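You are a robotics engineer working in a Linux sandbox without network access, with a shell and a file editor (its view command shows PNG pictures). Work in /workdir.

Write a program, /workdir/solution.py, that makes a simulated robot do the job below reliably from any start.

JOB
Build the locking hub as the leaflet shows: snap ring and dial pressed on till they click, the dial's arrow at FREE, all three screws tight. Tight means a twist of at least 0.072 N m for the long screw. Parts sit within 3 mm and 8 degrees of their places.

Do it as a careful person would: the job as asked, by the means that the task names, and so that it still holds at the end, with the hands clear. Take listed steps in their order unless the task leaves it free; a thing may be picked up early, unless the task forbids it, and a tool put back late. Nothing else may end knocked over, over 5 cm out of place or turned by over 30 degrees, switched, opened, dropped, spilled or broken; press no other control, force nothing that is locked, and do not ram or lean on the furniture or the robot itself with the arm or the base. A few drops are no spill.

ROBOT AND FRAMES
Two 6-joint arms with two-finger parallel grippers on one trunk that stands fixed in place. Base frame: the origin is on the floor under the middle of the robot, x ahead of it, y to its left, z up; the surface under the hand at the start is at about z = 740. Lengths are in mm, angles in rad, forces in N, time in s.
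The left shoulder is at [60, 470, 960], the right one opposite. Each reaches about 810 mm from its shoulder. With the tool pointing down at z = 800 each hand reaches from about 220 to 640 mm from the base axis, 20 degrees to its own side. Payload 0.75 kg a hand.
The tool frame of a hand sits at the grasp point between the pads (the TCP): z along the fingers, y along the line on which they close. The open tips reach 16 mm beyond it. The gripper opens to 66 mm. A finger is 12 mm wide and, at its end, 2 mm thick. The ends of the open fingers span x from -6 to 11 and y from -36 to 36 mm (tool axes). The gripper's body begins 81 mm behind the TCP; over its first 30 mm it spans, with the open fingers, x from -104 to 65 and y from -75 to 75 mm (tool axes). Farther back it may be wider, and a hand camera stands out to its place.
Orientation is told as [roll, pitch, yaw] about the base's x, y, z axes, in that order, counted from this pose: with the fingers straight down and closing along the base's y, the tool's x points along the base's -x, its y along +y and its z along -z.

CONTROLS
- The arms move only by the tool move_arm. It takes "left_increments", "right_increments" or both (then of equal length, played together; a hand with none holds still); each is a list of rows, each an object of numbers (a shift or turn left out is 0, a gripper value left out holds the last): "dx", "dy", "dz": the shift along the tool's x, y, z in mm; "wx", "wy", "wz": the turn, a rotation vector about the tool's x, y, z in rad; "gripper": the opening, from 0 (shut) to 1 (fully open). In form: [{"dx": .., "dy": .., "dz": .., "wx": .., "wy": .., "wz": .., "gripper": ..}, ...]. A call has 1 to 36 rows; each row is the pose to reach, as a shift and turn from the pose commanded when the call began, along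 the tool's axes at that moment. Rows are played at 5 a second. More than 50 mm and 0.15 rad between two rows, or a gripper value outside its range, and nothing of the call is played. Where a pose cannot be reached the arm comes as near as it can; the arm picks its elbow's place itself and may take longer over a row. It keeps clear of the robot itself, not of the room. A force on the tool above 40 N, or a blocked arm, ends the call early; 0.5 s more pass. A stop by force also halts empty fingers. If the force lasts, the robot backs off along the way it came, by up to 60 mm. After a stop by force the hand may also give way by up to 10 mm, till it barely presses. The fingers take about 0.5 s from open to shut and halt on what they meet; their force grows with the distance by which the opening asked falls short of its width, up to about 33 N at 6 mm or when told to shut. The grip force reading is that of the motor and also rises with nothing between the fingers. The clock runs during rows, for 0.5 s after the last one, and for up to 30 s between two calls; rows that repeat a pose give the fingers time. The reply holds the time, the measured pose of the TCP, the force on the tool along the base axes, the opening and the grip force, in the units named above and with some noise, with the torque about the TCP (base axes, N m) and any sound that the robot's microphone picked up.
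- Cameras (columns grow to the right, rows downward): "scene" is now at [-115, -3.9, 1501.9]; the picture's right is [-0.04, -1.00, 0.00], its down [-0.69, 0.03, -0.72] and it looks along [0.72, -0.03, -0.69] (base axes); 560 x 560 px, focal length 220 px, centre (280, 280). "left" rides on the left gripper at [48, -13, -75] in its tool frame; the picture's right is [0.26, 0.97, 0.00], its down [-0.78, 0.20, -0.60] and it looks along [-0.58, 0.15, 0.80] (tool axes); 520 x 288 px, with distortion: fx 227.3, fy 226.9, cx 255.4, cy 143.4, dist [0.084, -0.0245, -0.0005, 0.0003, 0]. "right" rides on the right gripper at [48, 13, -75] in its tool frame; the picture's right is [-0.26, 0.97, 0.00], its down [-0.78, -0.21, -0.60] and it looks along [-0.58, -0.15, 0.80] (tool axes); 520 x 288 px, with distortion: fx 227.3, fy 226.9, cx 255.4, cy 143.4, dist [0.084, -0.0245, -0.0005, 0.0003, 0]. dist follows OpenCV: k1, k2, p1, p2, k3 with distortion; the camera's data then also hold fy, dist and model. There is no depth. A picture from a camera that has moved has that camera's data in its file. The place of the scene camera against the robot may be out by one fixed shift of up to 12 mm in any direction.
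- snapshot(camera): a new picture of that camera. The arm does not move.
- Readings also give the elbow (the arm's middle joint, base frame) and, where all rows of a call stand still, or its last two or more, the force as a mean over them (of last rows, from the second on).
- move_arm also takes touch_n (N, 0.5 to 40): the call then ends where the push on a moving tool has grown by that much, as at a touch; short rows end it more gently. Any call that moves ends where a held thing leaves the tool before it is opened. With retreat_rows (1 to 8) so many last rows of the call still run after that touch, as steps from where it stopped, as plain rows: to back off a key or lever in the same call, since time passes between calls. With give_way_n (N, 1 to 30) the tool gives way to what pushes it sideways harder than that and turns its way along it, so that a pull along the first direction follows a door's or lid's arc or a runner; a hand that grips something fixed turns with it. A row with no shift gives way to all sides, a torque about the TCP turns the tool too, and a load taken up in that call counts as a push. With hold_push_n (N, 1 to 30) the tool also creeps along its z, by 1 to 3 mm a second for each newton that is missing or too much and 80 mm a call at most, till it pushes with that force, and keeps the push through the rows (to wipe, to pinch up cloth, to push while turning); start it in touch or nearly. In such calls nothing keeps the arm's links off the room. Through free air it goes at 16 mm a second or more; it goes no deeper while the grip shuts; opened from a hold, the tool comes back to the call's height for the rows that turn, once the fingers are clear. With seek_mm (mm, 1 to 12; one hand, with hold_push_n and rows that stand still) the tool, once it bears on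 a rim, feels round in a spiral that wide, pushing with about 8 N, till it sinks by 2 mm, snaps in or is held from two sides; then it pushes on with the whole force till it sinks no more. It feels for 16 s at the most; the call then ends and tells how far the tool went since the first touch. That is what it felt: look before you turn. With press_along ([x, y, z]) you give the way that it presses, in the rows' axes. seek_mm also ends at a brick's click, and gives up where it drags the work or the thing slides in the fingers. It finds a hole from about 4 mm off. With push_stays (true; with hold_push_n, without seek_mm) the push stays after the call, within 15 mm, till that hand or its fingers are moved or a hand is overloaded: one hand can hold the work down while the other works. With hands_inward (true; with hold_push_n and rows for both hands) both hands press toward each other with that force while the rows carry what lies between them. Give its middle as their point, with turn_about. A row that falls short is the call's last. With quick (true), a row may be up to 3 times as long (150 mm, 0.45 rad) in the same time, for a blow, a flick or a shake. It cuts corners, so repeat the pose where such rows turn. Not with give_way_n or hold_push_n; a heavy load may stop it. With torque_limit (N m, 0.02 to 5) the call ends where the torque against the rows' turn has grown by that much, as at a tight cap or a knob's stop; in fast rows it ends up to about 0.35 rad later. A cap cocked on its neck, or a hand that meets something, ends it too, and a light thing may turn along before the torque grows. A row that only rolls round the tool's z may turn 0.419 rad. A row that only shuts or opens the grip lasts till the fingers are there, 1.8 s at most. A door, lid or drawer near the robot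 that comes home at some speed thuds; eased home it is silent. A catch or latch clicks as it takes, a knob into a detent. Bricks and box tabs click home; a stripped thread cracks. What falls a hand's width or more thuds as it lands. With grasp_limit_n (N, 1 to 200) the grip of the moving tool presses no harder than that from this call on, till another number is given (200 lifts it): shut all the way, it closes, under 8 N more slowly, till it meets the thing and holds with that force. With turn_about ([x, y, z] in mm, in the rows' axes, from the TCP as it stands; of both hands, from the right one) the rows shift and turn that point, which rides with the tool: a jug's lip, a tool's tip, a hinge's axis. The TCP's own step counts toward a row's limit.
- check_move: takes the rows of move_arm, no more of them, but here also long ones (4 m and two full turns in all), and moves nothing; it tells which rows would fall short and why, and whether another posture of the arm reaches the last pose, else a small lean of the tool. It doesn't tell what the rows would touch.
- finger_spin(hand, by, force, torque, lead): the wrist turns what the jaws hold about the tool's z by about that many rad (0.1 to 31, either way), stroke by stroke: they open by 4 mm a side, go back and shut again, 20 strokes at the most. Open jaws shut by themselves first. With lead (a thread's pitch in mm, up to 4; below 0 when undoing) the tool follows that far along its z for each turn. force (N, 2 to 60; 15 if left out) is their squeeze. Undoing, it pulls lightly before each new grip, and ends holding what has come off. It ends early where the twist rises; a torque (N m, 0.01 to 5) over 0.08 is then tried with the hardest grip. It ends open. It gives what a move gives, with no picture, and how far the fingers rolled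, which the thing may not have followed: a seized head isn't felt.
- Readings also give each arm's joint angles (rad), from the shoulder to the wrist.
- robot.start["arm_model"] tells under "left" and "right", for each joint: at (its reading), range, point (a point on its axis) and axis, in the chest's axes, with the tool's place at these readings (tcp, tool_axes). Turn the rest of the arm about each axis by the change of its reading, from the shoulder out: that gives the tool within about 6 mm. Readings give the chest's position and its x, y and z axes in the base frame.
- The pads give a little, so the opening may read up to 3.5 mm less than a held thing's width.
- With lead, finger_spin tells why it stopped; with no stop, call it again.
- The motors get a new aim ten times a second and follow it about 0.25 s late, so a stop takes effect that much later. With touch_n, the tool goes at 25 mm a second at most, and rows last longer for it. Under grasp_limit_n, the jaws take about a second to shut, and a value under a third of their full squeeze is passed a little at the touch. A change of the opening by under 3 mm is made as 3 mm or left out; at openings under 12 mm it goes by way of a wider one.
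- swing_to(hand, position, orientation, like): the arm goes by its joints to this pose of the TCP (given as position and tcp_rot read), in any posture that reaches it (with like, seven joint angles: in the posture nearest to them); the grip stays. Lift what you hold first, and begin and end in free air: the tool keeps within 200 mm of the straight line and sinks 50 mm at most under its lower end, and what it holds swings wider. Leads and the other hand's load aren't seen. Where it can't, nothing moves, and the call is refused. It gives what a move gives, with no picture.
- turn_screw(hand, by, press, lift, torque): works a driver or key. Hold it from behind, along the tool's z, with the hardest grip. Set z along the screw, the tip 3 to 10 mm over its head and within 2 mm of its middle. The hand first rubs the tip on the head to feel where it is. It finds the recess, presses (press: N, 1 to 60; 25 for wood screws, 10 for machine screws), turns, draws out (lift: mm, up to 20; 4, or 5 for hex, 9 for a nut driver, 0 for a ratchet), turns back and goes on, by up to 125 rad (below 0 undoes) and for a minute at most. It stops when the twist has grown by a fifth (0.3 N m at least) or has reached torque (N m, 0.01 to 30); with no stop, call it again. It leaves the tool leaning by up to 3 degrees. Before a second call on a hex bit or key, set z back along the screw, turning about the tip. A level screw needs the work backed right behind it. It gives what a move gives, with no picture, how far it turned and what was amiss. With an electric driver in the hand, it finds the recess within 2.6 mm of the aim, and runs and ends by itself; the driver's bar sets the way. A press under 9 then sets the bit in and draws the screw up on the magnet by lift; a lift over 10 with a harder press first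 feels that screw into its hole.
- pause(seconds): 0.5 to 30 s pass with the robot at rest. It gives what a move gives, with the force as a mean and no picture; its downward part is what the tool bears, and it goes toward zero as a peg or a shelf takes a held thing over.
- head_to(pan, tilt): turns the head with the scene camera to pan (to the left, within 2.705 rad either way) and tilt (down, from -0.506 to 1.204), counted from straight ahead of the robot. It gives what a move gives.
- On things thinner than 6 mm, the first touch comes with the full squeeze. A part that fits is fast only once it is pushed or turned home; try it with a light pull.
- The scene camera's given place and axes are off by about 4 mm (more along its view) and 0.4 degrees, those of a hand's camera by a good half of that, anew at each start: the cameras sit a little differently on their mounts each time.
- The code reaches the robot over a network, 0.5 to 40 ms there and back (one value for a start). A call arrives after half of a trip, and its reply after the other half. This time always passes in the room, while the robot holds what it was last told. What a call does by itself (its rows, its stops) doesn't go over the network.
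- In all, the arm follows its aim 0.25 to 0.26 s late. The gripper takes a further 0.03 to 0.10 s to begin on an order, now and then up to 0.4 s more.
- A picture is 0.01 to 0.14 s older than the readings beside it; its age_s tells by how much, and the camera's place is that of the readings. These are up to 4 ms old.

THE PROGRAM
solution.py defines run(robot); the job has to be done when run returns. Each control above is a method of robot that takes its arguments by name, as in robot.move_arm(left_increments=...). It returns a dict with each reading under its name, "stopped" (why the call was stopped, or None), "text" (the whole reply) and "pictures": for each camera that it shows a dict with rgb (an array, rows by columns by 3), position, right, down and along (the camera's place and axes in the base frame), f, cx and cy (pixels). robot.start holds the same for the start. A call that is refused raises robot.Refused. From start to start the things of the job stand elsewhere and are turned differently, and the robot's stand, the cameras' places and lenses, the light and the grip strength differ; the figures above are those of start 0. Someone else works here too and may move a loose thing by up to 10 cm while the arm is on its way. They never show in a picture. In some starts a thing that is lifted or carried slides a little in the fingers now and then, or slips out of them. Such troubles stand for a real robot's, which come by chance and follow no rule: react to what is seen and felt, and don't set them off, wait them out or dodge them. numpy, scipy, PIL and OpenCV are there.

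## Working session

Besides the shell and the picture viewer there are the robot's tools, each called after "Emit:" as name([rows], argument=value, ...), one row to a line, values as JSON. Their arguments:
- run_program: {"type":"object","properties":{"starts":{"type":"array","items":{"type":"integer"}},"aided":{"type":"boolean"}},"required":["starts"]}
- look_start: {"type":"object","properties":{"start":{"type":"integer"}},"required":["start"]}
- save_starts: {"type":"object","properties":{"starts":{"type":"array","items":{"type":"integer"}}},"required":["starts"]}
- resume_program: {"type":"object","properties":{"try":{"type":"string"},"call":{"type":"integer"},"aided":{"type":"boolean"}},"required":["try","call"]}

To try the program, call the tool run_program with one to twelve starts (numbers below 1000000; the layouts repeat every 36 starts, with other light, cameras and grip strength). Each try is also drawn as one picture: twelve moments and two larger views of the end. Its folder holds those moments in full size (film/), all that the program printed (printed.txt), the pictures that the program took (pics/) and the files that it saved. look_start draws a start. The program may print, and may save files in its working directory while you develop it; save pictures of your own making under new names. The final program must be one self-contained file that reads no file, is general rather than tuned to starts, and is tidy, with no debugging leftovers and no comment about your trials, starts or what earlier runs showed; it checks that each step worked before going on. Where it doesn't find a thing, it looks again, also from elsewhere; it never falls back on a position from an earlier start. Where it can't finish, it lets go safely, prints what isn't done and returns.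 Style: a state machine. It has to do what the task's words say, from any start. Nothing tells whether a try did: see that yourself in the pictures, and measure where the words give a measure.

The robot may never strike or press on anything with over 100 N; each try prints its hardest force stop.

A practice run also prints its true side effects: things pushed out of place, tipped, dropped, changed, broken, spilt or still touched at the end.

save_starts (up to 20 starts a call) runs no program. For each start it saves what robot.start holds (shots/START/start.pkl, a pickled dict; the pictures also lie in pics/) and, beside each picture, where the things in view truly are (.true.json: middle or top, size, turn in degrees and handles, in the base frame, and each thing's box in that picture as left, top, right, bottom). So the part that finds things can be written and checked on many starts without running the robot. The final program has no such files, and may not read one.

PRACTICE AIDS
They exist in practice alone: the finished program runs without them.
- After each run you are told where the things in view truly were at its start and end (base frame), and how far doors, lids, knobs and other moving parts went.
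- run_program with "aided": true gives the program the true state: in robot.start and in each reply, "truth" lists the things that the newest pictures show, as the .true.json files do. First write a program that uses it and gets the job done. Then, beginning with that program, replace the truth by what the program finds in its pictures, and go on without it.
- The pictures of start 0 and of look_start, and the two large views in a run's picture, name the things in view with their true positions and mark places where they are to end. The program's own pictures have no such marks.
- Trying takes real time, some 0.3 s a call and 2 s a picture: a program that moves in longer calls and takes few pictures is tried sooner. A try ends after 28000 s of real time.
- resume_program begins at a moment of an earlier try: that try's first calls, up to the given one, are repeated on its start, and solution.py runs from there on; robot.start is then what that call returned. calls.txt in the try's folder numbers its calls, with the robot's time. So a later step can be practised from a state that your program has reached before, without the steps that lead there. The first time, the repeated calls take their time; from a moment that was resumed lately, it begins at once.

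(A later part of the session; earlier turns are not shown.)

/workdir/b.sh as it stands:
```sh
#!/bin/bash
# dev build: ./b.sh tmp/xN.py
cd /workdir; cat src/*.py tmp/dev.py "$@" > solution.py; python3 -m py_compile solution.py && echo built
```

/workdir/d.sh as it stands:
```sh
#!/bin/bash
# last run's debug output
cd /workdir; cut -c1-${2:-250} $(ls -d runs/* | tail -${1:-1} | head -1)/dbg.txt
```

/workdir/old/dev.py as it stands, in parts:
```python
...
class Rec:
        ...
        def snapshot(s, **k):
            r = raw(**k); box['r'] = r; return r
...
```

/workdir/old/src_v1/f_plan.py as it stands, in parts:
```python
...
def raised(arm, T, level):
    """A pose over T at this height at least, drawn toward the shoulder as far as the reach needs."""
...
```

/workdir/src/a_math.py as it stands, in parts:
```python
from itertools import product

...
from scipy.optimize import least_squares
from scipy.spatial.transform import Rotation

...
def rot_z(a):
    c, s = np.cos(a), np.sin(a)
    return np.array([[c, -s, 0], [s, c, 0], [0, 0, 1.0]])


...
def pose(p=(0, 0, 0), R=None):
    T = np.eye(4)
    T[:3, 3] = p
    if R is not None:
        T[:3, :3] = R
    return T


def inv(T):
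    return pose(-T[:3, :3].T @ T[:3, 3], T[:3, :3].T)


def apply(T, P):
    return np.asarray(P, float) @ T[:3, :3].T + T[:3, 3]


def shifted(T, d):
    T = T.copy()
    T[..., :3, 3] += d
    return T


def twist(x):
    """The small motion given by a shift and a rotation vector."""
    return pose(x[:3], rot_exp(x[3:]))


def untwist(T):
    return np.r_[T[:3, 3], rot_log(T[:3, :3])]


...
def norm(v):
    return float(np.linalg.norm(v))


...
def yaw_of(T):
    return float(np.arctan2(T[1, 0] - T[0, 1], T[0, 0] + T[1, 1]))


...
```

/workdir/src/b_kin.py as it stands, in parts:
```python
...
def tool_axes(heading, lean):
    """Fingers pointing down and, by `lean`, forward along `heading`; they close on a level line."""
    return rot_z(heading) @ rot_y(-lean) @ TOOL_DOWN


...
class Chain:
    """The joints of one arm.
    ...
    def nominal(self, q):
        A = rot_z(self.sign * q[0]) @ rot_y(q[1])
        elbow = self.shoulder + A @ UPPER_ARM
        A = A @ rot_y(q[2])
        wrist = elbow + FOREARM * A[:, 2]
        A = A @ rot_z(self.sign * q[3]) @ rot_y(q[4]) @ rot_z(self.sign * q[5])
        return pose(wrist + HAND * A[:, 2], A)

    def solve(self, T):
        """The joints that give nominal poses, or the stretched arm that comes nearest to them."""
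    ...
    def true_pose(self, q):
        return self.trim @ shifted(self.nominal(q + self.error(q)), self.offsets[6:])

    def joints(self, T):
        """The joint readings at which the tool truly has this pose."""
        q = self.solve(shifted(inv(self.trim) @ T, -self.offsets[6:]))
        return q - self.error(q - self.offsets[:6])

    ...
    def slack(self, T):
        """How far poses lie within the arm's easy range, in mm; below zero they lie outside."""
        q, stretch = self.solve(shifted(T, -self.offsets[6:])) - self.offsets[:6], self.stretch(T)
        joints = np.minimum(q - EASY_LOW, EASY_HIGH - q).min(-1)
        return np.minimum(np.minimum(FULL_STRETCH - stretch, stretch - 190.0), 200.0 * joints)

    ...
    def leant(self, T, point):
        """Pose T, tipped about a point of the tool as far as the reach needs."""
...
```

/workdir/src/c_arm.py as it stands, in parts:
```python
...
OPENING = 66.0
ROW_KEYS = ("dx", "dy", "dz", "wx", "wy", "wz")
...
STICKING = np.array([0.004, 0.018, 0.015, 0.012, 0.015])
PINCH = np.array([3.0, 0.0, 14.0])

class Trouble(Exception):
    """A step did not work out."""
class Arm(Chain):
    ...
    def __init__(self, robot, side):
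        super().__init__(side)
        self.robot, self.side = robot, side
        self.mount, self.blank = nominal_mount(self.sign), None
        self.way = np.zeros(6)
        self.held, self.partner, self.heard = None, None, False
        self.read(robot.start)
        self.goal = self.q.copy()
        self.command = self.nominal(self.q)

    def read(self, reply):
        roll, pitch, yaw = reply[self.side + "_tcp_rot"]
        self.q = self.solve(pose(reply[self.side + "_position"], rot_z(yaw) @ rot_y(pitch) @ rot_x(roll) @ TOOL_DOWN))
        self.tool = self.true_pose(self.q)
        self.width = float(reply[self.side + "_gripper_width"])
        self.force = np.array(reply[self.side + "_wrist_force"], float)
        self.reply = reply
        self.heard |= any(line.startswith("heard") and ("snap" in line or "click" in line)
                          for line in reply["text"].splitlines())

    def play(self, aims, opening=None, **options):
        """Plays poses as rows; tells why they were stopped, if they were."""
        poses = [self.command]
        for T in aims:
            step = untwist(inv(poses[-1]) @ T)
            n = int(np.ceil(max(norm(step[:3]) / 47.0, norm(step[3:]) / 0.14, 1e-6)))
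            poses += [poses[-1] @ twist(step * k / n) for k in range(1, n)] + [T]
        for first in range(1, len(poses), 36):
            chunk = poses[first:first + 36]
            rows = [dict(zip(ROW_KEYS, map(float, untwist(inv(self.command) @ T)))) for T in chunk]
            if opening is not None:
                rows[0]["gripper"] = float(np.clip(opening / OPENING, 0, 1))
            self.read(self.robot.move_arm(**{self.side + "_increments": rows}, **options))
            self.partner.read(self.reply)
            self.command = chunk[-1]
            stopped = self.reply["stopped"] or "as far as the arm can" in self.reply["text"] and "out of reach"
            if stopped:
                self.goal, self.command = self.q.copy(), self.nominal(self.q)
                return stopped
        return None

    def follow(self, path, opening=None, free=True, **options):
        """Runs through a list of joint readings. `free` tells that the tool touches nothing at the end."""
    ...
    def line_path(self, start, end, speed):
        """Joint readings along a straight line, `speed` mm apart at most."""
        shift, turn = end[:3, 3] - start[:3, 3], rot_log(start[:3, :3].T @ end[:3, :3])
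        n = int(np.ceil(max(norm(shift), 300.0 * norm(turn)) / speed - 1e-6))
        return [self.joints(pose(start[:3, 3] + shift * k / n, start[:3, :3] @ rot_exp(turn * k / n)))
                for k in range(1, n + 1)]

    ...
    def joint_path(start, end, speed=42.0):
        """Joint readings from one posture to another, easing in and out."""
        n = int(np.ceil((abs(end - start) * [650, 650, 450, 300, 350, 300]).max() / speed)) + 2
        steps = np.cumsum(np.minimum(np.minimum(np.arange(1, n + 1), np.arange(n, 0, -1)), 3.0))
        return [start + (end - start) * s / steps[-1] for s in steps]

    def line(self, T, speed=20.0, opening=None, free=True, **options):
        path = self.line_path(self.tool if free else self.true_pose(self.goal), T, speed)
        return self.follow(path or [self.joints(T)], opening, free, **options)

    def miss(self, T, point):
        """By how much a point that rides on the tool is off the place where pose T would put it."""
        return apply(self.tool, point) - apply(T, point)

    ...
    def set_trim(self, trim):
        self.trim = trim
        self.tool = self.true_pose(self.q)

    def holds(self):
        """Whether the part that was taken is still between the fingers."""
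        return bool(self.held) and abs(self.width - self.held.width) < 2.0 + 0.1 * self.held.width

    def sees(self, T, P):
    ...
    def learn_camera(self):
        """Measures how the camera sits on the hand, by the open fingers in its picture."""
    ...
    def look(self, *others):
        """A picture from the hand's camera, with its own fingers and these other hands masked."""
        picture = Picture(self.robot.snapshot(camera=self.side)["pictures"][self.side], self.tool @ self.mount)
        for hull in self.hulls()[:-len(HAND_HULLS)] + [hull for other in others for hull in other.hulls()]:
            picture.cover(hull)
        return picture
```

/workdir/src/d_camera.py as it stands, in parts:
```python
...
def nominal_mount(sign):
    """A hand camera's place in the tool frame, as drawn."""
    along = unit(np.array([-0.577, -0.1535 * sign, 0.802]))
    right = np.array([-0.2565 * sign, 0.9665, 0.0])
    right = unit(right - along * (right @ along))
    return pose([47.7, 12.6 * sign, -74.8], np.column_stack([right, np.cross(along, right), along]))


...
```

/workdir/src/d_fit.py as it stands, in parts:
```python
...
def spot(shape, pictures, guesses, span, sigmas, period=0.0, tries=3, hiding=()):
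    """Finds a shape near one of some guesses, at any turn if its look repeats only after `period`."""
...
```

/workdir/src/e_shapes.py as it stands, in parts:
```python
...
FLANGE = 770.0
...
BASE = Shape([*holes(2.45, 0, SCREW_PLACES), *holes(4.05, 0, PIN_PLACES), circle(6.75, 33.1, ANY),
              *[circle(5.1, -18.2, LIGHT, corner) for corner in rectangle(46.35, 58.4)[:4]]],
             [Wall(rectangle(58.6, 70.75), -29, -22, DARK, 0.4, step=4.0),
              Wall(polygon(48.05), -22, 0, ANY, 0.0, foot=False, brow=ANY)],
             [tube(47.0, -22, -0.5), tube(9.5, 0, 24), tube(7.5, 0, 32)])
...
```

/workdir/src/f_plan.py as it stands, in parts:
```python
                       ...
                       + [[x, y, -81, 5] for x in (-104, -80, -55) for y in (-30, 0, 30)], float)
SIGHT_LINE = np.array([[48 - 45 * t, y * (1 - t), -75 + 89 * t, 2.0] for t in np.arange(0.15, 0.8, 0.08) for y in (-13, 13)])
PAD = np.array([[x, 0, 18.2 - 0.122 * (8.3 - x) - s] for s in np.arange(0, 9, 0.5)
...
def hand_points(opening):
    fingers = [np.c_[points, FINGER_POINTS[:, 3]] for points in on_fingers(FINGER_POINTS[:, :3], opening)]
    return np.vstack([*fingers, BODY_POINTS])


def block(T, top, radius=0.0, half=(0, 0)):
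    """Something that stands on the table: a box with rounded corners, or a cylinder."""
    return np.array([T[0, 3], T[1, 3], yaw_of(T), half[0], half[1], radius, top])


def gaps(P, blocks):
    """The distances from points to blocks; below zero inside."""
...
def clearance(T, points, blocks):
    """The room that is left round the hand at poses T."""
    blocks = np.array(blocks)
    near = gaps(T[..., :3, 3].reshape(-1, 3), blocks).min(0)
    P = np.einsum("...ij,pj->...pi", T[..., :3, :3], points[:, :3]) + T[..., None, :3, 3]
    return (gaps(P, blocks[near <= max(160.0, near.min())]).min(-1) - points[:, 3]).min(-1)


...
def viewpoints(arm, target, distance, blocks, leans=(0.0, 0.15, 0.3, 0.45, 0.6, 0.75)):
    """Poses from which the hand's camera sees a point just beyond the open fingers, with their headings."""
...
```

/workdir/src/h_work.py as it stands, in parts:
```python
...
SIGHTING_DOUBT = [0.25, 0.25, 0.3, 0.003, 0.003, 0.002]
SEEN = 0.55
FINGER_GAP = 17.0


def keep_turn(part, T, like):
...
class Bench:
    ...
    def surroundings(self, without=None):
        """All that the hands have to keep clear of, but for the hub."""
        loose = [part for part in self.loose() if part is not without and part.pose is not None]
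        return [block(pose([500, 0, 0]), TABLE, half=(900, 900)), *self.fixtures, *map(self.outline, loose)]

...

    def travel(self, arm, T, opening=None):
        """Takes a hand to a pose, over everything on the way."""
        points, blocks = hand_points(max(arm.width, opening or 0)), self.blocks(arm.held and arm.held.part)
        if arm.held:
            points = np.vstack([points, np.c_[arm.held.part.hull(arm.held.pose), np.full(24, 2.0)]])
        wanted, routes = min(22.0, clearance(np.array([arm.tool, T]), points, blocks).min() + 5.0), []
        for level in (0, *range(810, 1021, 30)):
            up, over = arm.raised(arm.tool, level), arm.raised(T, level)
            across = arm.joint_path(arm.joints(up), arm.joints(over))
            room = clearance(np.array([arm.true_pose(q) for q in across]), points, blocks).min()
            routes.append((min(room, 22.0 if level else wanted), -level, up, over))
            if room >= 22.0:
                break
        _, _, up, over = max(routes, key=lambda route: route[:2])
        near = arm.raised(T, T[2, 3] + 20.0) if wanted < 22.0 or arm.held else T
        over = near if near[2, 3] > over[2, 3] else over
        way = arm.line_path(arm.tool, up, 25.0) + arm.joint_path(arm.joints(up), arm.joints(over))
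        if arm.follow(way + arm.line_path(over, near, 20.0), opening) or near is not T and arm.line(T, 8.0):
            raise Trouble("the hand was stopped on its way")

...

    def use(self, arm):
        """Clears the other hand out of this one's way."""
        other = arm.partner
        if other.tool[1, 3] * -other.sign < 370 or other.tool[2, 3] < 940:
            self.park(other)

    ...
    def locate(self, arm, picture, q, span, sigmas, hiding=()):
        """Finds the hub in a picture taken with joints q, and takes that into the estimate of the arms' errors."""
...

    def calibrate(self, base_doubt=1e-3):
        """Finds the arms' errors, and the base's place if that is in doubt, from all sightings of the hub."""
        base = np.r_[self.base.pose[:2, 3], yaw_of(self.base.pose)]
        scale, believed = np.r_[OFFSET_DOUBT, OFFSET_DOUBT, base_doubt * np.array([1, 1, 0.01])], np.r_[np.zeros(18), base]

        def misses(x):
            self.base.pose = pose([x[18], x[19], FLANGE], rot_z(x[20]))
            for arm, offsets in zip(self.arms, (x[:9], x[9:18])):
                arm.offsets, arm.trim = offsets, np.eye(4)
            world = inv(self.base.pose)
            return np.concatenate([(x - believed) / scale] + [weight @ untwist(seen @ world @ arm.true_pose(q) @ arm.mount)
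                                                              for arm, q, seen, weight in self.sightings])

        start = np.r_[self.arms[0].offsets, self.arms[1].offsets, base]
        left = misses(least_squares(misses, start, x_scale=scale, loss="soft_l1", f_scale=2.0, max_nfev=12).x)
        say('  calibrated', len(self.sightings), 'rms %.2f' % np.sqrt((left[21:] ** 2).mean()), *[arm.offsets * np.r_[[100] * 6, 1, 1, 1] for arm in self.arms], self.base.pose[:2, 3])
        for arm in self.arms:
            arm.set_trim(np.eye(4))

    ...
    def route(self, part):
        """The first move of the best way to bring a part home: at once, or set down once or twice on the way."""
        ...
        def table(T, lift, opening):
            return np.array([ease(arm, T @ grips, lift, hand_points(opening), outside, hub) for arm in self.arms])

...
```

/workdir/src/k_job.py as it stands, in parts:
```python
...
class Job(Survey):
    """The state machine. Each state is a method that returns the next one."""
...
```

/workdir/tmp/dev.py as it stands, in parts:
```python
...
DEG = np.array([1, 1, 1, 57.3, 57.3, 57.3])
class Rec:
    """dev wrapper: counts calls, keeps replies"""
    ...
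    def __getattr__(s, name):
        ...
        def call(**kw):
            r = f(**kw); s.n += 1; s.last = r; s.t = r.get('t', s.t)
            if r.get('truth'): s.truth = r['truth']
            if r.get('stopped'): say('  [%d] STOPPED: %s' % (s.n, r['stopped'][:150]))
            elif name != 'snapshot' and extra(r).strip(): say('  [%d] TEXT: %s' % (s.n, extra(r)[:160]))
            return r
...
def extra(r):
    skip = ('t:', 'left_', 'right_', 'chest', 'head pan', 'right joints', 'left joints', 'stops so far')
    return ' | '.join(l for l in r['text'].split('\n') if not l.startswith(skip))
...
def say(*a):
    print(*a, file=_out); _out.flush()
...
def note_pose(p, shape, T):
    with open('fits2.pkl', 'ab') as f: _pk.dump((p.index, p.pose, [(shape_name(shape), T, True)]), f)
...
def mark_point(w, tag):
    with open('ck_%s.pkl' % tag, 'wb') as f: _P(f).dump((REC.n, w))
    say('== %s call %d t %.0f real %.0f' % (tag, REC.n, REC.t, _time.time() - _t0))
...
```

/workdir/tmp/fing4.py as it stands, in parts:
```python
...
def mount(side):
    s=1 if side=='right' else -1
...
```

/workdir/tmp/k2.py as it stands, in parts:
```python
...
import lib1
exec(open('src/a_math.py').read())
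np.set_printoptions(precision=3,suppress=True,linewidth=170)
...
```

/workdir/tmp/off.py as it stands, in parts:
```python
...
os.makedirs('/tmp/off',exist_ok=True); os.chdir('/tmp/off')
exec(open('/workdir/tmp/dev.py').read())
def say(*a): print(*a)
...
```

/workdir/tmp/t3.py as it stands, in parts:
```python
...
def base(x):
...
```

```bash
cd /workdir && cp -r src old/src_ctx9
cat > tmp/x21.py <<'E'
def run(robot):
    robot=Rec(robot); w=Job(robot); arm=w.arms[1]
    def check(T):
        rows=[dict(zip(ROW_KEYS,map(float,untwist(inv(arm.command)@S)))) for S in T]
        t=_time.time(); r=robot.check_move(right_increments=rows); say('---',round(_time.time()-t,2),{k:v for k,v in r.items() if k!='pictures'})
    check([pose([400,-200,900],tool_axes(0,0))])
    check([pose([400,-200,900],tool_axes(0,0)),pose([800,-100,900],tool_axes(0,0)),pose([400,-200,900],tool_axes(0,0))])
    check([pose([330,100,990],tool_axes(0,0))])
    check([pose([100,-100,900],tool_axes(0,0))])
    check([pose([330,-165+10*k,1000],tool_axes(0,0)) for k in range(30)])
    # how near may the hands come?
    for d in (200,180,160,150,140):
        check([pose([327,132-d,996],tool_axes(0,0))])
E
./b.sh tmp/x21.py
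```

```text
built
```

Emit:
run_program(starts=[0], aided=true)

```text
start 0: the program ran to its end; ended at 0 s after 10 calls; force stops 0; side effects: none; picture: runs/046_start0/film.png
truly, at the start (base frame, mm): dowel pin middle [429.0, 261.0, 765.0], turned 70.0 degrees; bronze thrust washer middle [386.0, 173.0, 766.0], turned -90.0 degrees; drive gear middle [331.0, 19.0, 750.0], turned -38.0 degrees; return spring middle [363.0, 305.0, 753.0], turned -169.0 degrees; hub body middle [412.0, -252.0, 757.0], turned -100.0 degrees; clutch ring middle [359.0, -393.0, 747.0], turned 104.0 degrees; nylon cam middle [481.0, -543.0, 753.0], turned -22.0 degrees; hub cover middle [598.0, -135.0, 750.0], turned -37.0 degrees; snap ring middle [381.0, 103.0, 767.0], turned -90.0 degrees; long screw middle [627.0, 186.0, 784.0], turned -76.0 degrees; long screw middle [637.0, 148.0, 784.0], turned -76.0 degrees; long screw middle [647.0, 109.0, 784.0], turned -76.0 degrees; hub dial middle [506.0, -432.0, 752.0], turned -170.0 degrees; gear board middle [421.0, 163.0, 753.0], turned -90.0 degrees; long screw holder middle [637.0, 148.0, 766.0], turned -76.0 degrees
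truly, at the end (base frame, mm): dowel pin middle [429.0, 261.0, 765.0], turned 70.0 degrees; bronze thrust washer middle [386.0, 173.0, 766.0], turned -90.0 degrees; drive gear middle [331.0, 19.0, 750.0], turned -38.0 degrees; return spring middle [363.0, 305.0, 753.0], turned -169.0 degrees; hub body middle [412.0, -252.0, 757.0], turned -100.0 degrees; clutch ring middle [359.0, -393.0, 747.0], turned 104.0 degrees; nylon cam middle [481.0, -543.0, 753.0], turned -22.0 degrees; hub cover middle [598.0, -135.0, 750.0], turned -37.0 degrees; snap ring middle [381.0, 103.0, 767.0], turned -90.0 degrees; long screw middle [627.0, 186.0, 784.0], turned -76.0 degrees; long screw middle [637.0, 148.0, 784.0], turned -76.0 degrees; long screw middle [647.0, 109.0, 784.0], turned -76.0 degrees; hub dial middle [506.0, -432.0, 752.0], turned -170.0 degrees; gear board middle [421.0, 163.0, 753.0], turned -90.0 degrees; long screw holder middle [637.0, 148.0, 766.0], turned -76.0 degrees
```

```bash
cd /workdir && ./d.sh 1 900
```

```text
  [1] TEXT: every row is in reach
--- 0.14 {'stopped': None, 'text': 'every row is in reach', 'every row is in reach': '', 'truth': [{'name': 'dowel pin', 'centre': [429.0, 261.0, 765.0], 'size': [8.0, 8.0, 26.0], 'yaw': 70.0, 'tilt': 0, 'foot_top_z': [752.0, 778.0]}, {'name': 'bronze thrust washer', 'centre': [386.0, 173.0, 766.0], 'size': [38.0, 38.0, 4.0], 'yaw': -90.0, 'tilt': 0, 'foot_top_z': [764.0, 768.0]}, {'name': 'drive gear', 'centre': [331.0, 19.0, 750.0], 'size': [38.0, 37.0, 20.0], 'yaw': -38.0, 'tilt': 0, 'foot_top_z': [740.0, 760.0]}, {'name': 'return spring', 'centre': [363.0, 305.0, 753.0], 'size': [49.0, 49.0, 26.0], 'yaw': -169.0, 'tilt': 0, 'foot_top_z': [740.0, 766.0]}, {'name': 'hub body', 'centre': [412.0, -252.0,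 757.0], 'size': [90.0, 90.0, 34.0], 'yaw': -100.0, 'tilt': 0, 'foot_top_z': [740.0, 774.0]}, {'name': 'clutch ring', 'centre': [359.0, -393.0, 747.0], 'size': [67.0, 59.0, 14.0], 'yaw': 
  [2] TEXT: right hand would fall short: row 2, 3 (row 2: the arm is stretched; short by 248.0 mm and 0.0 rad; another posture of the arm reaches the last pose)
--- 0.18 {'stopped': None, 'text': 'right hand would fall short: row 2, 3 (row 2: the arm is stretched; short by 248.0 mm and 0.0 rad; another posture of the arm reaches the last pose)', 'right hand would fall short': 'row 2, 3 (row 2: the arm is stretched; short by 248.0 mm and 0.0 rad; another posture of the arm reaches the last pose)', 'truth': [{'name': 'dowel pin', 'centre': [429.0, 261.0, 765.0], 'size': [8.0, 8.0, 26.0], 'yaw': 70.0, 'tilt': 0, 'foot_top_z': [752.0, 778.0]}, {'name': 'bronze thrust washer', 'centre': [386.0, 173.0, 766.0], 'size': [38.0, 38.0, 4.0], 'yaw': -90.0, 'tilt': 0, 'foot_top_z': [764.0, 768.0]}, {'name': 'drive gear', 'centre': [331.0, 19.0, 750.0], 'size': [38.0, 37.0, 20.0], 'yaw': -38.0, 'tilt': 0, 'foot_top_z': [740.0, 760.0]}, {'name': 'return spring', 'centre': [363.0, 305.0, 753.0], 'size': [49.0, 49.0, 26.0], 'yaw': -169.0, 'tilt': 0, 'foot_top_z'
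  [3] TEXT: right hand would fall short: row 1 (row 1: the arm is stretched; short by 103.0 mm and 0.0 rad; no clear posture reaches the last pose from here)
--- 0.13 {'stopped': None, 'text': 'right hand would fall short: row 1 (row 1: the arm is stretched; short by 103.0 mm and 0.0 rad; no clear posture reaches the last pose from here)', 'right hand would fall short': 'row 1 (row 1: the arm is stretched; short by 103.0 mm and 0.0 rad; no clear posture reaches the last pose from here)', 'truth': [{'name': 'dowel pin', 'centre': [429.0, 261.0, 765.0], 'size': [8.0, 8.0, 26.0], 'yaw': 70.0, 'tilt': 0, 'foot_top_z': [752.0, 778.0]}, {'name': 'bronze thrust washer', 'centre': [386.0, 173.0, 766.0], 'size': [38.0, 38.0, 4.0], 'yaw': -90.0, 'tilt': 0, 'foot_top_z': [764.0, 768.0]}, {'name': 'drive gear', 'centre': [331.0, 19.0, 750.0], 'size': [38.0, 37.0, 20.0], 'yaw': -38.0, 'tilt': 0, 'foot_top_z': [740.0, 760.0]}, {'name': 'return spring', 'centre': [363.0, 305.0, 753.0], 'size': [49.0, 49.0, 26.0], 'yaw': -169.0, 'tilt': 0, 'foot_top_z': [740
  [4] TEXT: every row is in reach
--- 0.09 {'stopped': None, 'text': 'every row is in reach', 'every row is in reach': '', 'truth': [{'name': 'dowel pin', 'centre': [429.0, 261.0, 765.0], 'size': [8.0, 8.0, 26.0], 'yaw': 70.0, 'tilt': 0, 'foot_top_z': [752.0, 778.0]}, {'name': 'bronze thrust washer', 'centre': [386.0, 173.0, 766.0], 'size': [38.0, 38.0, 4.0], 'yaw': -90.0, 'tilt': 0, 'foot_top_z': [764.0, 768.0]}, {'name': 'drive gear', 'centre': [331.0, 19.0, 750.0], 'size': [38.0, 37.0, 20.0], 'yaw': -38.0, 'tilt': 0, 'foot_top_z': [740.0, 760.0]}, {'name': 'return spring', 'centre': [363.0, 305.0, 753.0], 'size': [49.0, 49.0, 26.0], 'yaw': -169.0, 'tilt': 0, 'foot_top_z': [740.0, 766.0]}, {'name': 'hub body', 'centre': [412.0, -252.0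, 757.0], 'size': [90.0, 90.0, 34.0], 'yaw': -100.0, 'tilt': 0, 'foot_top_z': [740.0, 774.0]}, {'name': 'clutch ring', 'centre': [359.0, -393.0, 747.0], 'size': [67.0, 59.0, 14.0], 'yaw': 
  [5] TEXT: right hand would fall short: row 20, 21, 22, 23, 24, 25, 26, 27, 28, 29, 30 (row 20: the arm is stretched; short by 10.0 mm and 0.0 rad; no clear posture reache
--- 0.17 {'stopped': None, 'text': 'right hand would fall short: row 20, 21, 22, 23, 24, 25, 26, 27, 28, 29, 30 (row 20: the arm is stretched; short by 10.0 mm and 0.0 rad; no clear posture reaches the last pose from here)', 'right hand would fall short': 'row 20, 21, 22, 23, 24, 25, 26, 27, 28, 29, 30 (row 20: the arm is stretched; short by 10.0 mm and 0.0 rad; no clear posture reaches the last pose from here)', 'truth': [{'name': 'dowel pin', 'centre': [429.0, 261.0, 765.0], 'size': [8.0, 8.0, 26.0], 'yaw': 70.0, 'tilt': 0, 'foot_top_z': [752.0, 778.0]}, {'name': 'bronze thrust washer', 'centre': [386.0, 173.0, 766.0], 'size': [38.0, 38.0, 4.0], 'yaw': -90.0, 'tilt': 0, 'foot_top_z': [764.0, 768.0]}, {'name': 'drive gear', 'centre': [331.0, 19.0, 750.0], 'size': [38.0, 37.0, 20.0], 'yaw': -38.0, 'tilt': 0, 'foot_top_z': [740.0, 760.0]}, {'name': 'return spring', 'centre': [363.0, 305.0
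  [6] TEXT: every row is in reach
--- 0.08 {'stopped': None, 'text': 'every row is in reach', 'every row is in reach': '', 'truth': [{'name': 'dowel pin', 'centre': [429.0, 261.0, 765.0], 'size': [8.0, 8.0, 26.0], 'yaw': 70.0, 'tilt': 0, 'foot_top_z': [752.0, 778.0]}, {'name': 'bronze thrust washer', 'centre': [386.0, 173.0, 766.0], 'size': [38.0, 38.0, 4.0], 'yaw': -90.0, 'tilt': 0, 'foot_top_z': [764.0, 768.0]}, {'name': 'drive gear', 'centre': [331.0, 19.0, 750.0], 'size': [38.0, 37.0, 20.0], 'yaw': -38.0, 'tilt': 0, 'foot_top_z': [740.0, 760.0]}, {'name': 'return spring', 'centre': [363.0, 305.0, 753.0], 'size': [49.0, 49.0, 26.0], 'yaw': -169.0, 'tilt': 0, 'foot_top_z': [740.0, 766.0]}, {'name': 'hub body', 'centre': [412.0, -252.0, 757.0], 'size': [90.0, 90.0, 34.0], 'yaw': -100.0, 'tilt': 0, 'foot_top_z': [740.0, 774.0]}, {'name': 'clutch ring', 'centre': [359.0, -393.0, 747.0], 'size': [67.0, 59.0, 14.0], 'yaw': 
  [7] TEXT: every row is in reach
--- 0.09 {'stopped': None, 'text': 'every row is in reach', 'every row is in reach': '', 'truth': [{'name': 'dowel pin', 'centre': [429.0, 261.0, 765.0], 'size': [8.0, 8.0, 26.0], 'yaw': 70.0, 'tilt': 0, 'foot_top_z': [752.0, 778.0]}, {'name': 'bronze thrust washer', 'centre': [386.0, 173.0, 766.0], 'size': [38.0, 38.0, 4.0], 'yaw': -90.0, 'tilt': 0, 'foot_top_z': [764.0, 768.0]}, {'name': 'drive gear', 'centre': [331.0, 19.0, 750.0], 'size': [38.0, 37.0, 20.0], 'yaw': -38.0, 'tilt': 0, 'foot_top_z': [740.0, 760.0]}, {'name': 'return spring', 'centre': [363.0, 305.0, 753.0], 'size': [49.0, 49.0, 26.0], 'yaw': -169.0, 'tilt': 0, 'foot_top_z': [740.0, 766.0]}, {'name': 'hub body', 'centre': [412.0, -252.0, 757.0], 'size': [90.0, 90.0, 34.0], 'yaw': -100.0, 'tilt': 0, 'foot_top_z': [740.0, 774.0]}, {'name': 'clutch ring', 'centre':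 [359.0, -393.0, 747.0], 'size': [67.0, 59.0, 14.0], 'yaw': 
  [8] TEXT: every row is in reach
--- 0.09 {'stopped': None, 'text': 'every row is in reach', 'every row is in reach': '', 'truth': [{'name': 'dowel pin', 'centre': [429.0, 261.0, 765.0], 'size': [8.0, 8.0, 26.0], 'yaw': 70.0, 'tilt': 0, 'foot_top_z': [752.0, 778.0]}, {'name': 'bronze thrust washer', 'centre': [386.0, 173.0, 766.0], 'size': [38.0, 38.0, 4.0], 'yaw': -90.0, 'tilt': 0, 'foot_top_z': [764.0, 768.0]}, {'name': 'drive gear', 'centre': [331.0, 19.0, 750.0], 'size': [38.0, 37.0, 20.0], 'yaw': -38.0, 'tilt': 0, 'foot_top_z': [740.0, 760.0]}, {'name': 'return spring', 'centre': [363.0, 305.0, 753.0], 'size': [49.0, 49.0, 26.0], 'yaw': -169.0, 'tilt': 0, 'foot_top_z': [740.0, 766.0]}, {'name': 'hub body', 'centre': [412.0, -252.0, 757.0], 'size': [90.0, 90.0, 34.0], 'yaw': -100.0, 'tilt': 0, 'foot_top_z': [740.0, 774.0]}, {'name': 'clutch ring', 'centre': [359.0, -393.0, 747.0], 'size': [67.0, 59.0, 14.0], 'yaw': 
  [9] TEXT: every row is in reach
--- 0.1 {'stopped': None, 'text': 'every row is in reach', 'every row is in reach': '', 'truth': [{'name': 'dowel pin', 'centre': [429.0, 261.0, 765.0], 'size': [8.0, 8.0, 26.0], 'yaw': 70.0, 'tilt': 0, 'foot_top_z': [752.0, 778.0]}, {'name': 'bronze thrust washer', 'centre': [386.0, 173.0, 766.0], 'size': [38.0, 38.0, 4.0], 'yaw': -90.0, 'tilt': 0, 'foot_top_z': [764.0, 768.0]}, {'name': 'drive gear', 'centre': [331.0, 19.0, 750.0], 'size': [38.0, 37.0, 20.0], 'yaw': -38.0, 'tilt': 0, 'foot_top_z': [740.0, 760.0]}, {'name': 'return spring', 'centre': [363.0, 305.0, 753.0], 'size': [49.0, 49.0, 26.0], 'yaw': -169.0, 'tilt': 0, 'foot_top_z': [740.0, 766.0]}, {'name': 'hub body', 'centre': [412.0, -252.0, 757.0], 'size': [90.0, 90.0, 34.0], 'yaw': -100.0, 'tilt':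 0, 'foot_top_z': [740.0, 774.0]}, {'name': 'clutch ring', 'centre': [359.0, -393.0, 747.0], 'size': [67.0, 59.0, 14.0], 'yaw': 1
  [10] TEXT: every row is in reach
--- 0.1 {'stopped': None, 'text': 'every row is in reach', 'every row is in reach': '', 'truth': [{'name': 'dowel pin', 'centre': [429.0, 261.0, 765.0], 'size': [8.0, 8.0, 26.0], 'yaw': 70.0, 'tilt': 0, 'foot_top_z': [752.0, 778.0]}, {'name': 'bronze thrust washer', 'centre': [386.0, 173.0, 766.0], 'size': [38.0, 38.0, 4.0], 'yaw': -90.0, 'tilt': 0, 'foot_top_z': [764.0, 768.0]}, {'name': 'drive gear', 'centre': [331.0, 19.0, 750.0], 'size': [38.0, 37.0, 20.0], 'yaw': -38.0, 'tilt': 0, 'foot_top_z': [740.0, 760.0]}, {'name': 'return spring', 'centre': [363.0, 305.0, 753.0], 'size': [49.0, 49.0, 26.0], 'yaw': -169.0, 'tilt': 0, 'foot_top_z': [740.0, 766.0]}, {'name': 'hub body', 'centre': [412.0, -252.0, 757.0], 'size': [90.0, 90.0, 34.0], 'yaw': -100.0, 'tilt': 0, 'foot_top_z': [740.0, 774.0]}, {'name': 'clutch ring', 'centre': [359.0, -393.0, 747.0], 'size': [67.0, 59.0, 14.0], 'yaw': 1
```

```bash
cd /workdir && python3 - <<'E'
import re
def sub(path, old, new, n=1):
    s=open(path).read()
    assert s.count(old)>=1, (path, old[:60])
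    open(path,'w').write(s.replace(old,new) if n==0 else s.replace(old,new,n))
sub('src/a_math.py','from itertools import product','from itertools import islice, product')
sub('src/a_math.py','from scipy.spatial.transform import Rotation','from scipy.spatial.distance import cdist\nfrom scipy.spatial.transform import Rotation')
sub('src/a_math.py','''def shifted(T, d):''','''def carry(T, P):
    """Points in each of many poses."""
    return np.einsum("...ij,pj->...pi", T[..., :3, :3], P[:, :3]) + T[..., None, :3, 3]


def shifted(T, d):''')
# arm
sub('src/c_arm.py','''        self.force = np.array(''','''        self.squeeze = float(reply[self.side + "_finger_force"])
        self.force = np.array(''')
sub('src/c_arm.py','''    def play(self, aims''','''    def rows(self, poses):
        return [dict(zip(ROW_KEYS, map(float, untwist(inv(self.command) @ T)))) for T in poses]

    def can_follow(self, path):
        """Whether the robot finds a list of joint readings in reach, and clear of itself."""
        rows = self.rows([self.nominal(q) for q in path[::-1 - len(path) // 36][::-1]])
        return "fall short" not in self.robot.check_move(**{self.side + "_increments": rows})["text"]

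    def play(self, aims''')
sub('src/c_arm.py','''            rows = [dict(zip(ROW_KEYS, map(float, untwist(inv(self.command) @ T)))) for T in chunk]
''','''            rows = self.rows(chunk)
''')
sub('src/c_arm.py','''        self.trim = trim
''','''        self.trim = twist(untwist(trim))
''')
sub('src/c_arm.py','''        return bool(self.held) and abs(self.width - self.held.width) < 2.0 + 0.1 * self.held.width
''','''        return bool(self.held) and self.squeeze > 4.0 and abs(self.width - self.held.width) < 2.0 + 0.1 * self.held.width
''')
sub('src/c_arm.py','''        self.held, self.partner, self.heard = None, None, False
''','''        self.held, self.partner, self.heard = None, None, False
        self.rest = pose([300, -400 * self.sign, 980], tool_axes(0.2 * self.sign, 0))
''')
# plan
sub('src/f_plan.py','''def block(T, top''','''def bulk(arm, opening=0.0):
    """Points on a hand, on its wrist and on what it holds, each with the room that it needs."""
    points = [hand_points(max(arm.width, opening)), WRIST_POINTS]
    if arm.held:
        hull = arm.held.part.hull(arm.held.pose)
        points.append(np.c_[np.vstack([hull, (hull[::2] + hull[1::2]) / 2]), np.full(36, 2.0)])
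    return np.vstack(points)


def apart(T, points, other):
    """The room that is left between a hand at poses T and the other hand."""
    P, others = carry(T, points), bulk(other)
    room = (cdist(P.reshape(-1, 3), apply(other.tool, others[:, :3])) - others[:, 3]).min(1)
    return (room.reshape(P.shape[:-1]) - points[:, 3]).min(-1)


def block(T, top''')
sub('src/f_plan.py','''SIGHT_LINE =''','''WRIST_POINTS = np.array([[0, 0, z, 42.0] for z in (-130, -165, -200)])
SIGHT_LINE =''')
sub('src/f_plan.py','''    P = np.einsum("...ij,pj->...pi", T[..., :3, :3], points[:, :3]) + T[..., None, :3, 3]
    return (gaps(P, blocks''','''    return (gaps(carry(T, points), blocks''')
s=open('src/h_work.py').read()
a=s.index('    def travel(self'); b=s.index('    def use(self')
s=s[:a]+'''    def routes(self, arm, T, opening):
        """Paths to a pose: those with room enough, from the lowest on, and at last the roomiest."""
        points, blocks = bulk(arm, opening or 0.0), self.blocks(arm.held and arm.held.part)

        def room(poses):
            return np.minimum(clearance(poses, points, blocks), apart(poses, points, arm.partner) - 10.0).min()

        tight, routes = min(ROOM, room(np.array([arm.tool, T])) + 5.0), []
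        for detour, levels in (([], (0, *range(810, 1021, 30))), ([arm.rest], (0, 900, 990))):
            for level in levels:
                stops = [arm.raised(arm.tool, level), *detour, arm.raised(T, level)]
                across = [q for a, b in zip(stops, stops[1:]) for q in arm.joint_path(arm.joints(a), arm.joints(b))]
                path = arm.line_path(arm.tool, stops[0], 25.0) + across + arm.line_path(stops[-1], T, 20.0)
                routes.append((min(room(np.array([arm.true_pose(q) for q in across])), ROOM if level or detour else tight), path))
                if routes[-1][0] >= ROOM:
                    yield path
                    if level > 880:
                        break
        yield max(routes, key=lambda route: route[0])[1]

    def travel(self, arm, goals, opening=None):
        """Takes a hand, over everything on the way, to a pose or to the first of some poses that it can get to."""
        blocks, first = self.blocks(arm.held and arm.held.part), None
        for T in np.reshape(goals, (-1, 4, 4))[:10]:
            narrow = arm.held or clearance(T, bulk(arm, opening or 0.0), blocks) < ROOM - 5.0
            near = arm.raised(T, T[2, 3] + 20.0) if narrow else T
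            paths = self.routes(arm, near, opening)
            first = first or (T, narrow, next(self.routes(arm, near, opening)))
            path = next(filter(arm.can_follow, paths), None)
            if path:
                break
        else:
            T, narrow, path = first
            say('  NO CHECKED WAY')
        stopped = arm.follow(path, opening)
        if stopped == OUT_OF_REACH or narrow and not stopped:
            stopped = norm(arm.miss(T, PINCH)) > 60.0 or arm.line(T, 8.0)
        if stopped and (stopped != OUT_OF_REACH or norm(arm.miss(T, PINCH)) > 12.0):
            raise Trouble("the hand was stopped on its way")
        return T

    def park(self, arm):
        self.travel(arm, arm.rest)

'''+s[b:]
s=s.replace('SEEN = 0.55\n','SEEN = 0.55\nROOM = 22.0\nTRUNK = block(np.eye(4), 915.0, half=(135, 200))\n')
s=s.replace('''half=(900, 900)), *self.fixtures''','''half=(900, 900)), TRUNK, *self.fixtures''')
open('src/h_work.py','w').write(s)
sub('src/c_arm.py','''and "out of reach"
''','''and OUT_OF_REACH
''')
sub('src/c_arm.py','''PINCH = np''','''OUT_OF_REACH = "out of reach"
PINCH = np''')
E
cat > src/i_survey.py <<'E'


# ---------------------------------------------------------------- finding things

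HEAD_ROOM = block(pose([500, 0, 0]), 840.0, half=(900, 900))
GAUGE_VIEWS = [(0.0, 0.0, 230), (0.0, 0.6, 220), (-0.8, 0.3, 205), (0.8, 0.3, 205), (0.0, 0.45, 290)]
OVERLOOKS = [(270, 400), (385, 400), (500, 400), (500, 130), (385, 130), (270, 130)]


class Survey(Bench):
    """Finds the base, the parts and what they stand on, in pictures from the hands' cameras."""

    def overlook(self, arm, x, y):
        """A picture from high over a place on the arm's side of the table."""
        self.use(arm)
        self.travel(arm, arm.leant(pose([x, -arm.sign * y, 965], tool_axes(0.25 * arm.sign, 0)), arm.mount[:3, 3]), OPENING)
        return arm.look(arm.partner)

    def find_base(self):
        """Looks for the base from over the table, from one place after another."""
        for (x, y), arm in product(OVERLOOKS[::-1], self.arms):
            picture = self.overlook(arm, x, y)
            guesses = [pose([x + 210, -arm.sign * (y - 110), FLANGE], rot_z(turn)) for turn in (0, 0.09, -0.09)]
            score, found = spot(BASE, [picture], guesses, 160, [15, 15, 15, 0.07, 0.07, 0.1], tries=10)
            say('base pic', picture.index, 'score %.2f' % score, untwist(found) * DEG)
            note_pose(picture, BASE, found)
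            if score > SEEN:
                self.base.pose = pose([*found[:2, 3], FLANGE], rot_z(yaw_of(found)))
                return arm
        raise Trouble("the base is not found")

    def gauge(self, arm):
        """Measures an arm's errors by looking at the base from several sides."""
        self.use(arm)
        for turn, lean, distance in GAUGE_VIEWS:
            known = any(hand is arm for hand, *_ in self.sightings)
            views = viewpoints(arm, self.base.pose[:3, 3], distance, self.blocks())
            views.sort(key=lambda view: abs(view[0] - turn) + 2 * abs(view[1] - lean))
            self.travel(arm, [view[2] for view in views], OPENING)
            span, sigmas = (16, [6, 6, 6, 0.04, 0.04, 0.04]) if known else (60, [20, 20, 15, 0.08, 0.08, 0.1])
            self.locate(arm, arm.look(), arm.q, span, sigmas)
            self.calibrate(base_doubt=25.0)
        if sum(hand is arm for hand, *_ in self.sightings) < 3:
            raise Trouble("the base is not seen well")
E
sed -i 's/    def calibrate(self, base_doubt=1e-3):/    def calibrate(self, base_doubt=1e-3):/' src/h_work.py
python3 - <<'E'
s=open('/workdir/tmp/dev.py').read()
s=s.replace("elif name != 'snapshot' and extra(r).strip():","elif name != 'snapshot' and extra(r).strip() and 'every row' not in r['text']:")
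open('/workdir/tmp/dev.py','w').write(s)
E
cat > tmp/x22.py <<'E'
def run(robot):
    robot=Rec(robot); w=Job(robot); w.fixtures=[HEAD_ROOM]
    for arm in w.arms: arm.learn_camera()
    arm=w.find_base()
    w.gauge(arm); w.gauge(arm.partner)
    for arm in (arm.partner,arm):
        for x,y in OVERLOOKS[::-1]: w.overlook(arm,x,y)
    mark_point(w,'s')
    r=robot.snapshot(camera='scene')
E
./b.sh tmp/x22.py; cat > tmp/t1.py <<'E'
exec(open('/workdir/tmp/env.py').read())
for side in ('left','right'):
    c=Chain(side)
    for x,y in OVERLOOKS:
        T=c.leant(pose([x,-c.sign*y,965],tool_axes(.25*c.sign,0)),nominal_mount(c.sign)[:3,3]); print(side,x,y,round(float(c.slack(T)),1),np.round(T[:3,3]),round(np.arccos(-T[2,2]),2),c.solve(T))
E
python3 tmp/t1.py
```

```text
built
left 270 400 111.5 [270. 400. 965.] 0.0 [ 0.32 -0.4   2.3  -0.    1.25  0.07]
left 385 400 167.8 [385. 400. 965.] 0.0 [ 0.21 -0.04  1.94 -0.    1.24 -0.04]
left 500 400 107.7 [500. 400. 965.] 0.0 [ 0.16  0.32  1.45 -0.    1.37 -0.09]
left 500 130 5.4 [500. 130. 965.] 0.0 [ 0.66  0.81  0.62 -0.    1.71  0.41]
left 385 130 85.0 [385. 130. 965.] 0.0 [ 0.81  0.41  1.32 -0.    1.41  0.56]
left 270 130 149.0 [270. 130. 965.] 0.0 [ 1.02  0.17  1.67 -0.    1.3   0.77]
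right 270 400 111.5 [ 270. -400.  965.] 0.0 [ 0.32 -0.4   2.3   0.    1.25  0.07]
right 385 400 167.8 [ 385. -400.  965.] 0.0 [ 0.21 -0.04  1.94  0.    1.24 -0.04]
right 500 400 107.7 [ 500. -400.  965.] 0.0 [ 0.16  0.32  1.45  0.    1.37 -0.09]
right 500 130 5.4 [ 500. -130.  965.] 0.0 [0.66 0.81 0.62 0.   1.71 0.41]
right 385 130 85.0 [ 385. -130.  965.] 0.0 [0.81 0.41 1.32 0.   1.41 0.56]
right 270 130 149.0 [ 270. -130.  965.] 0.0 [1.02 0.17 1.67 0.   1.3  0.77]
```

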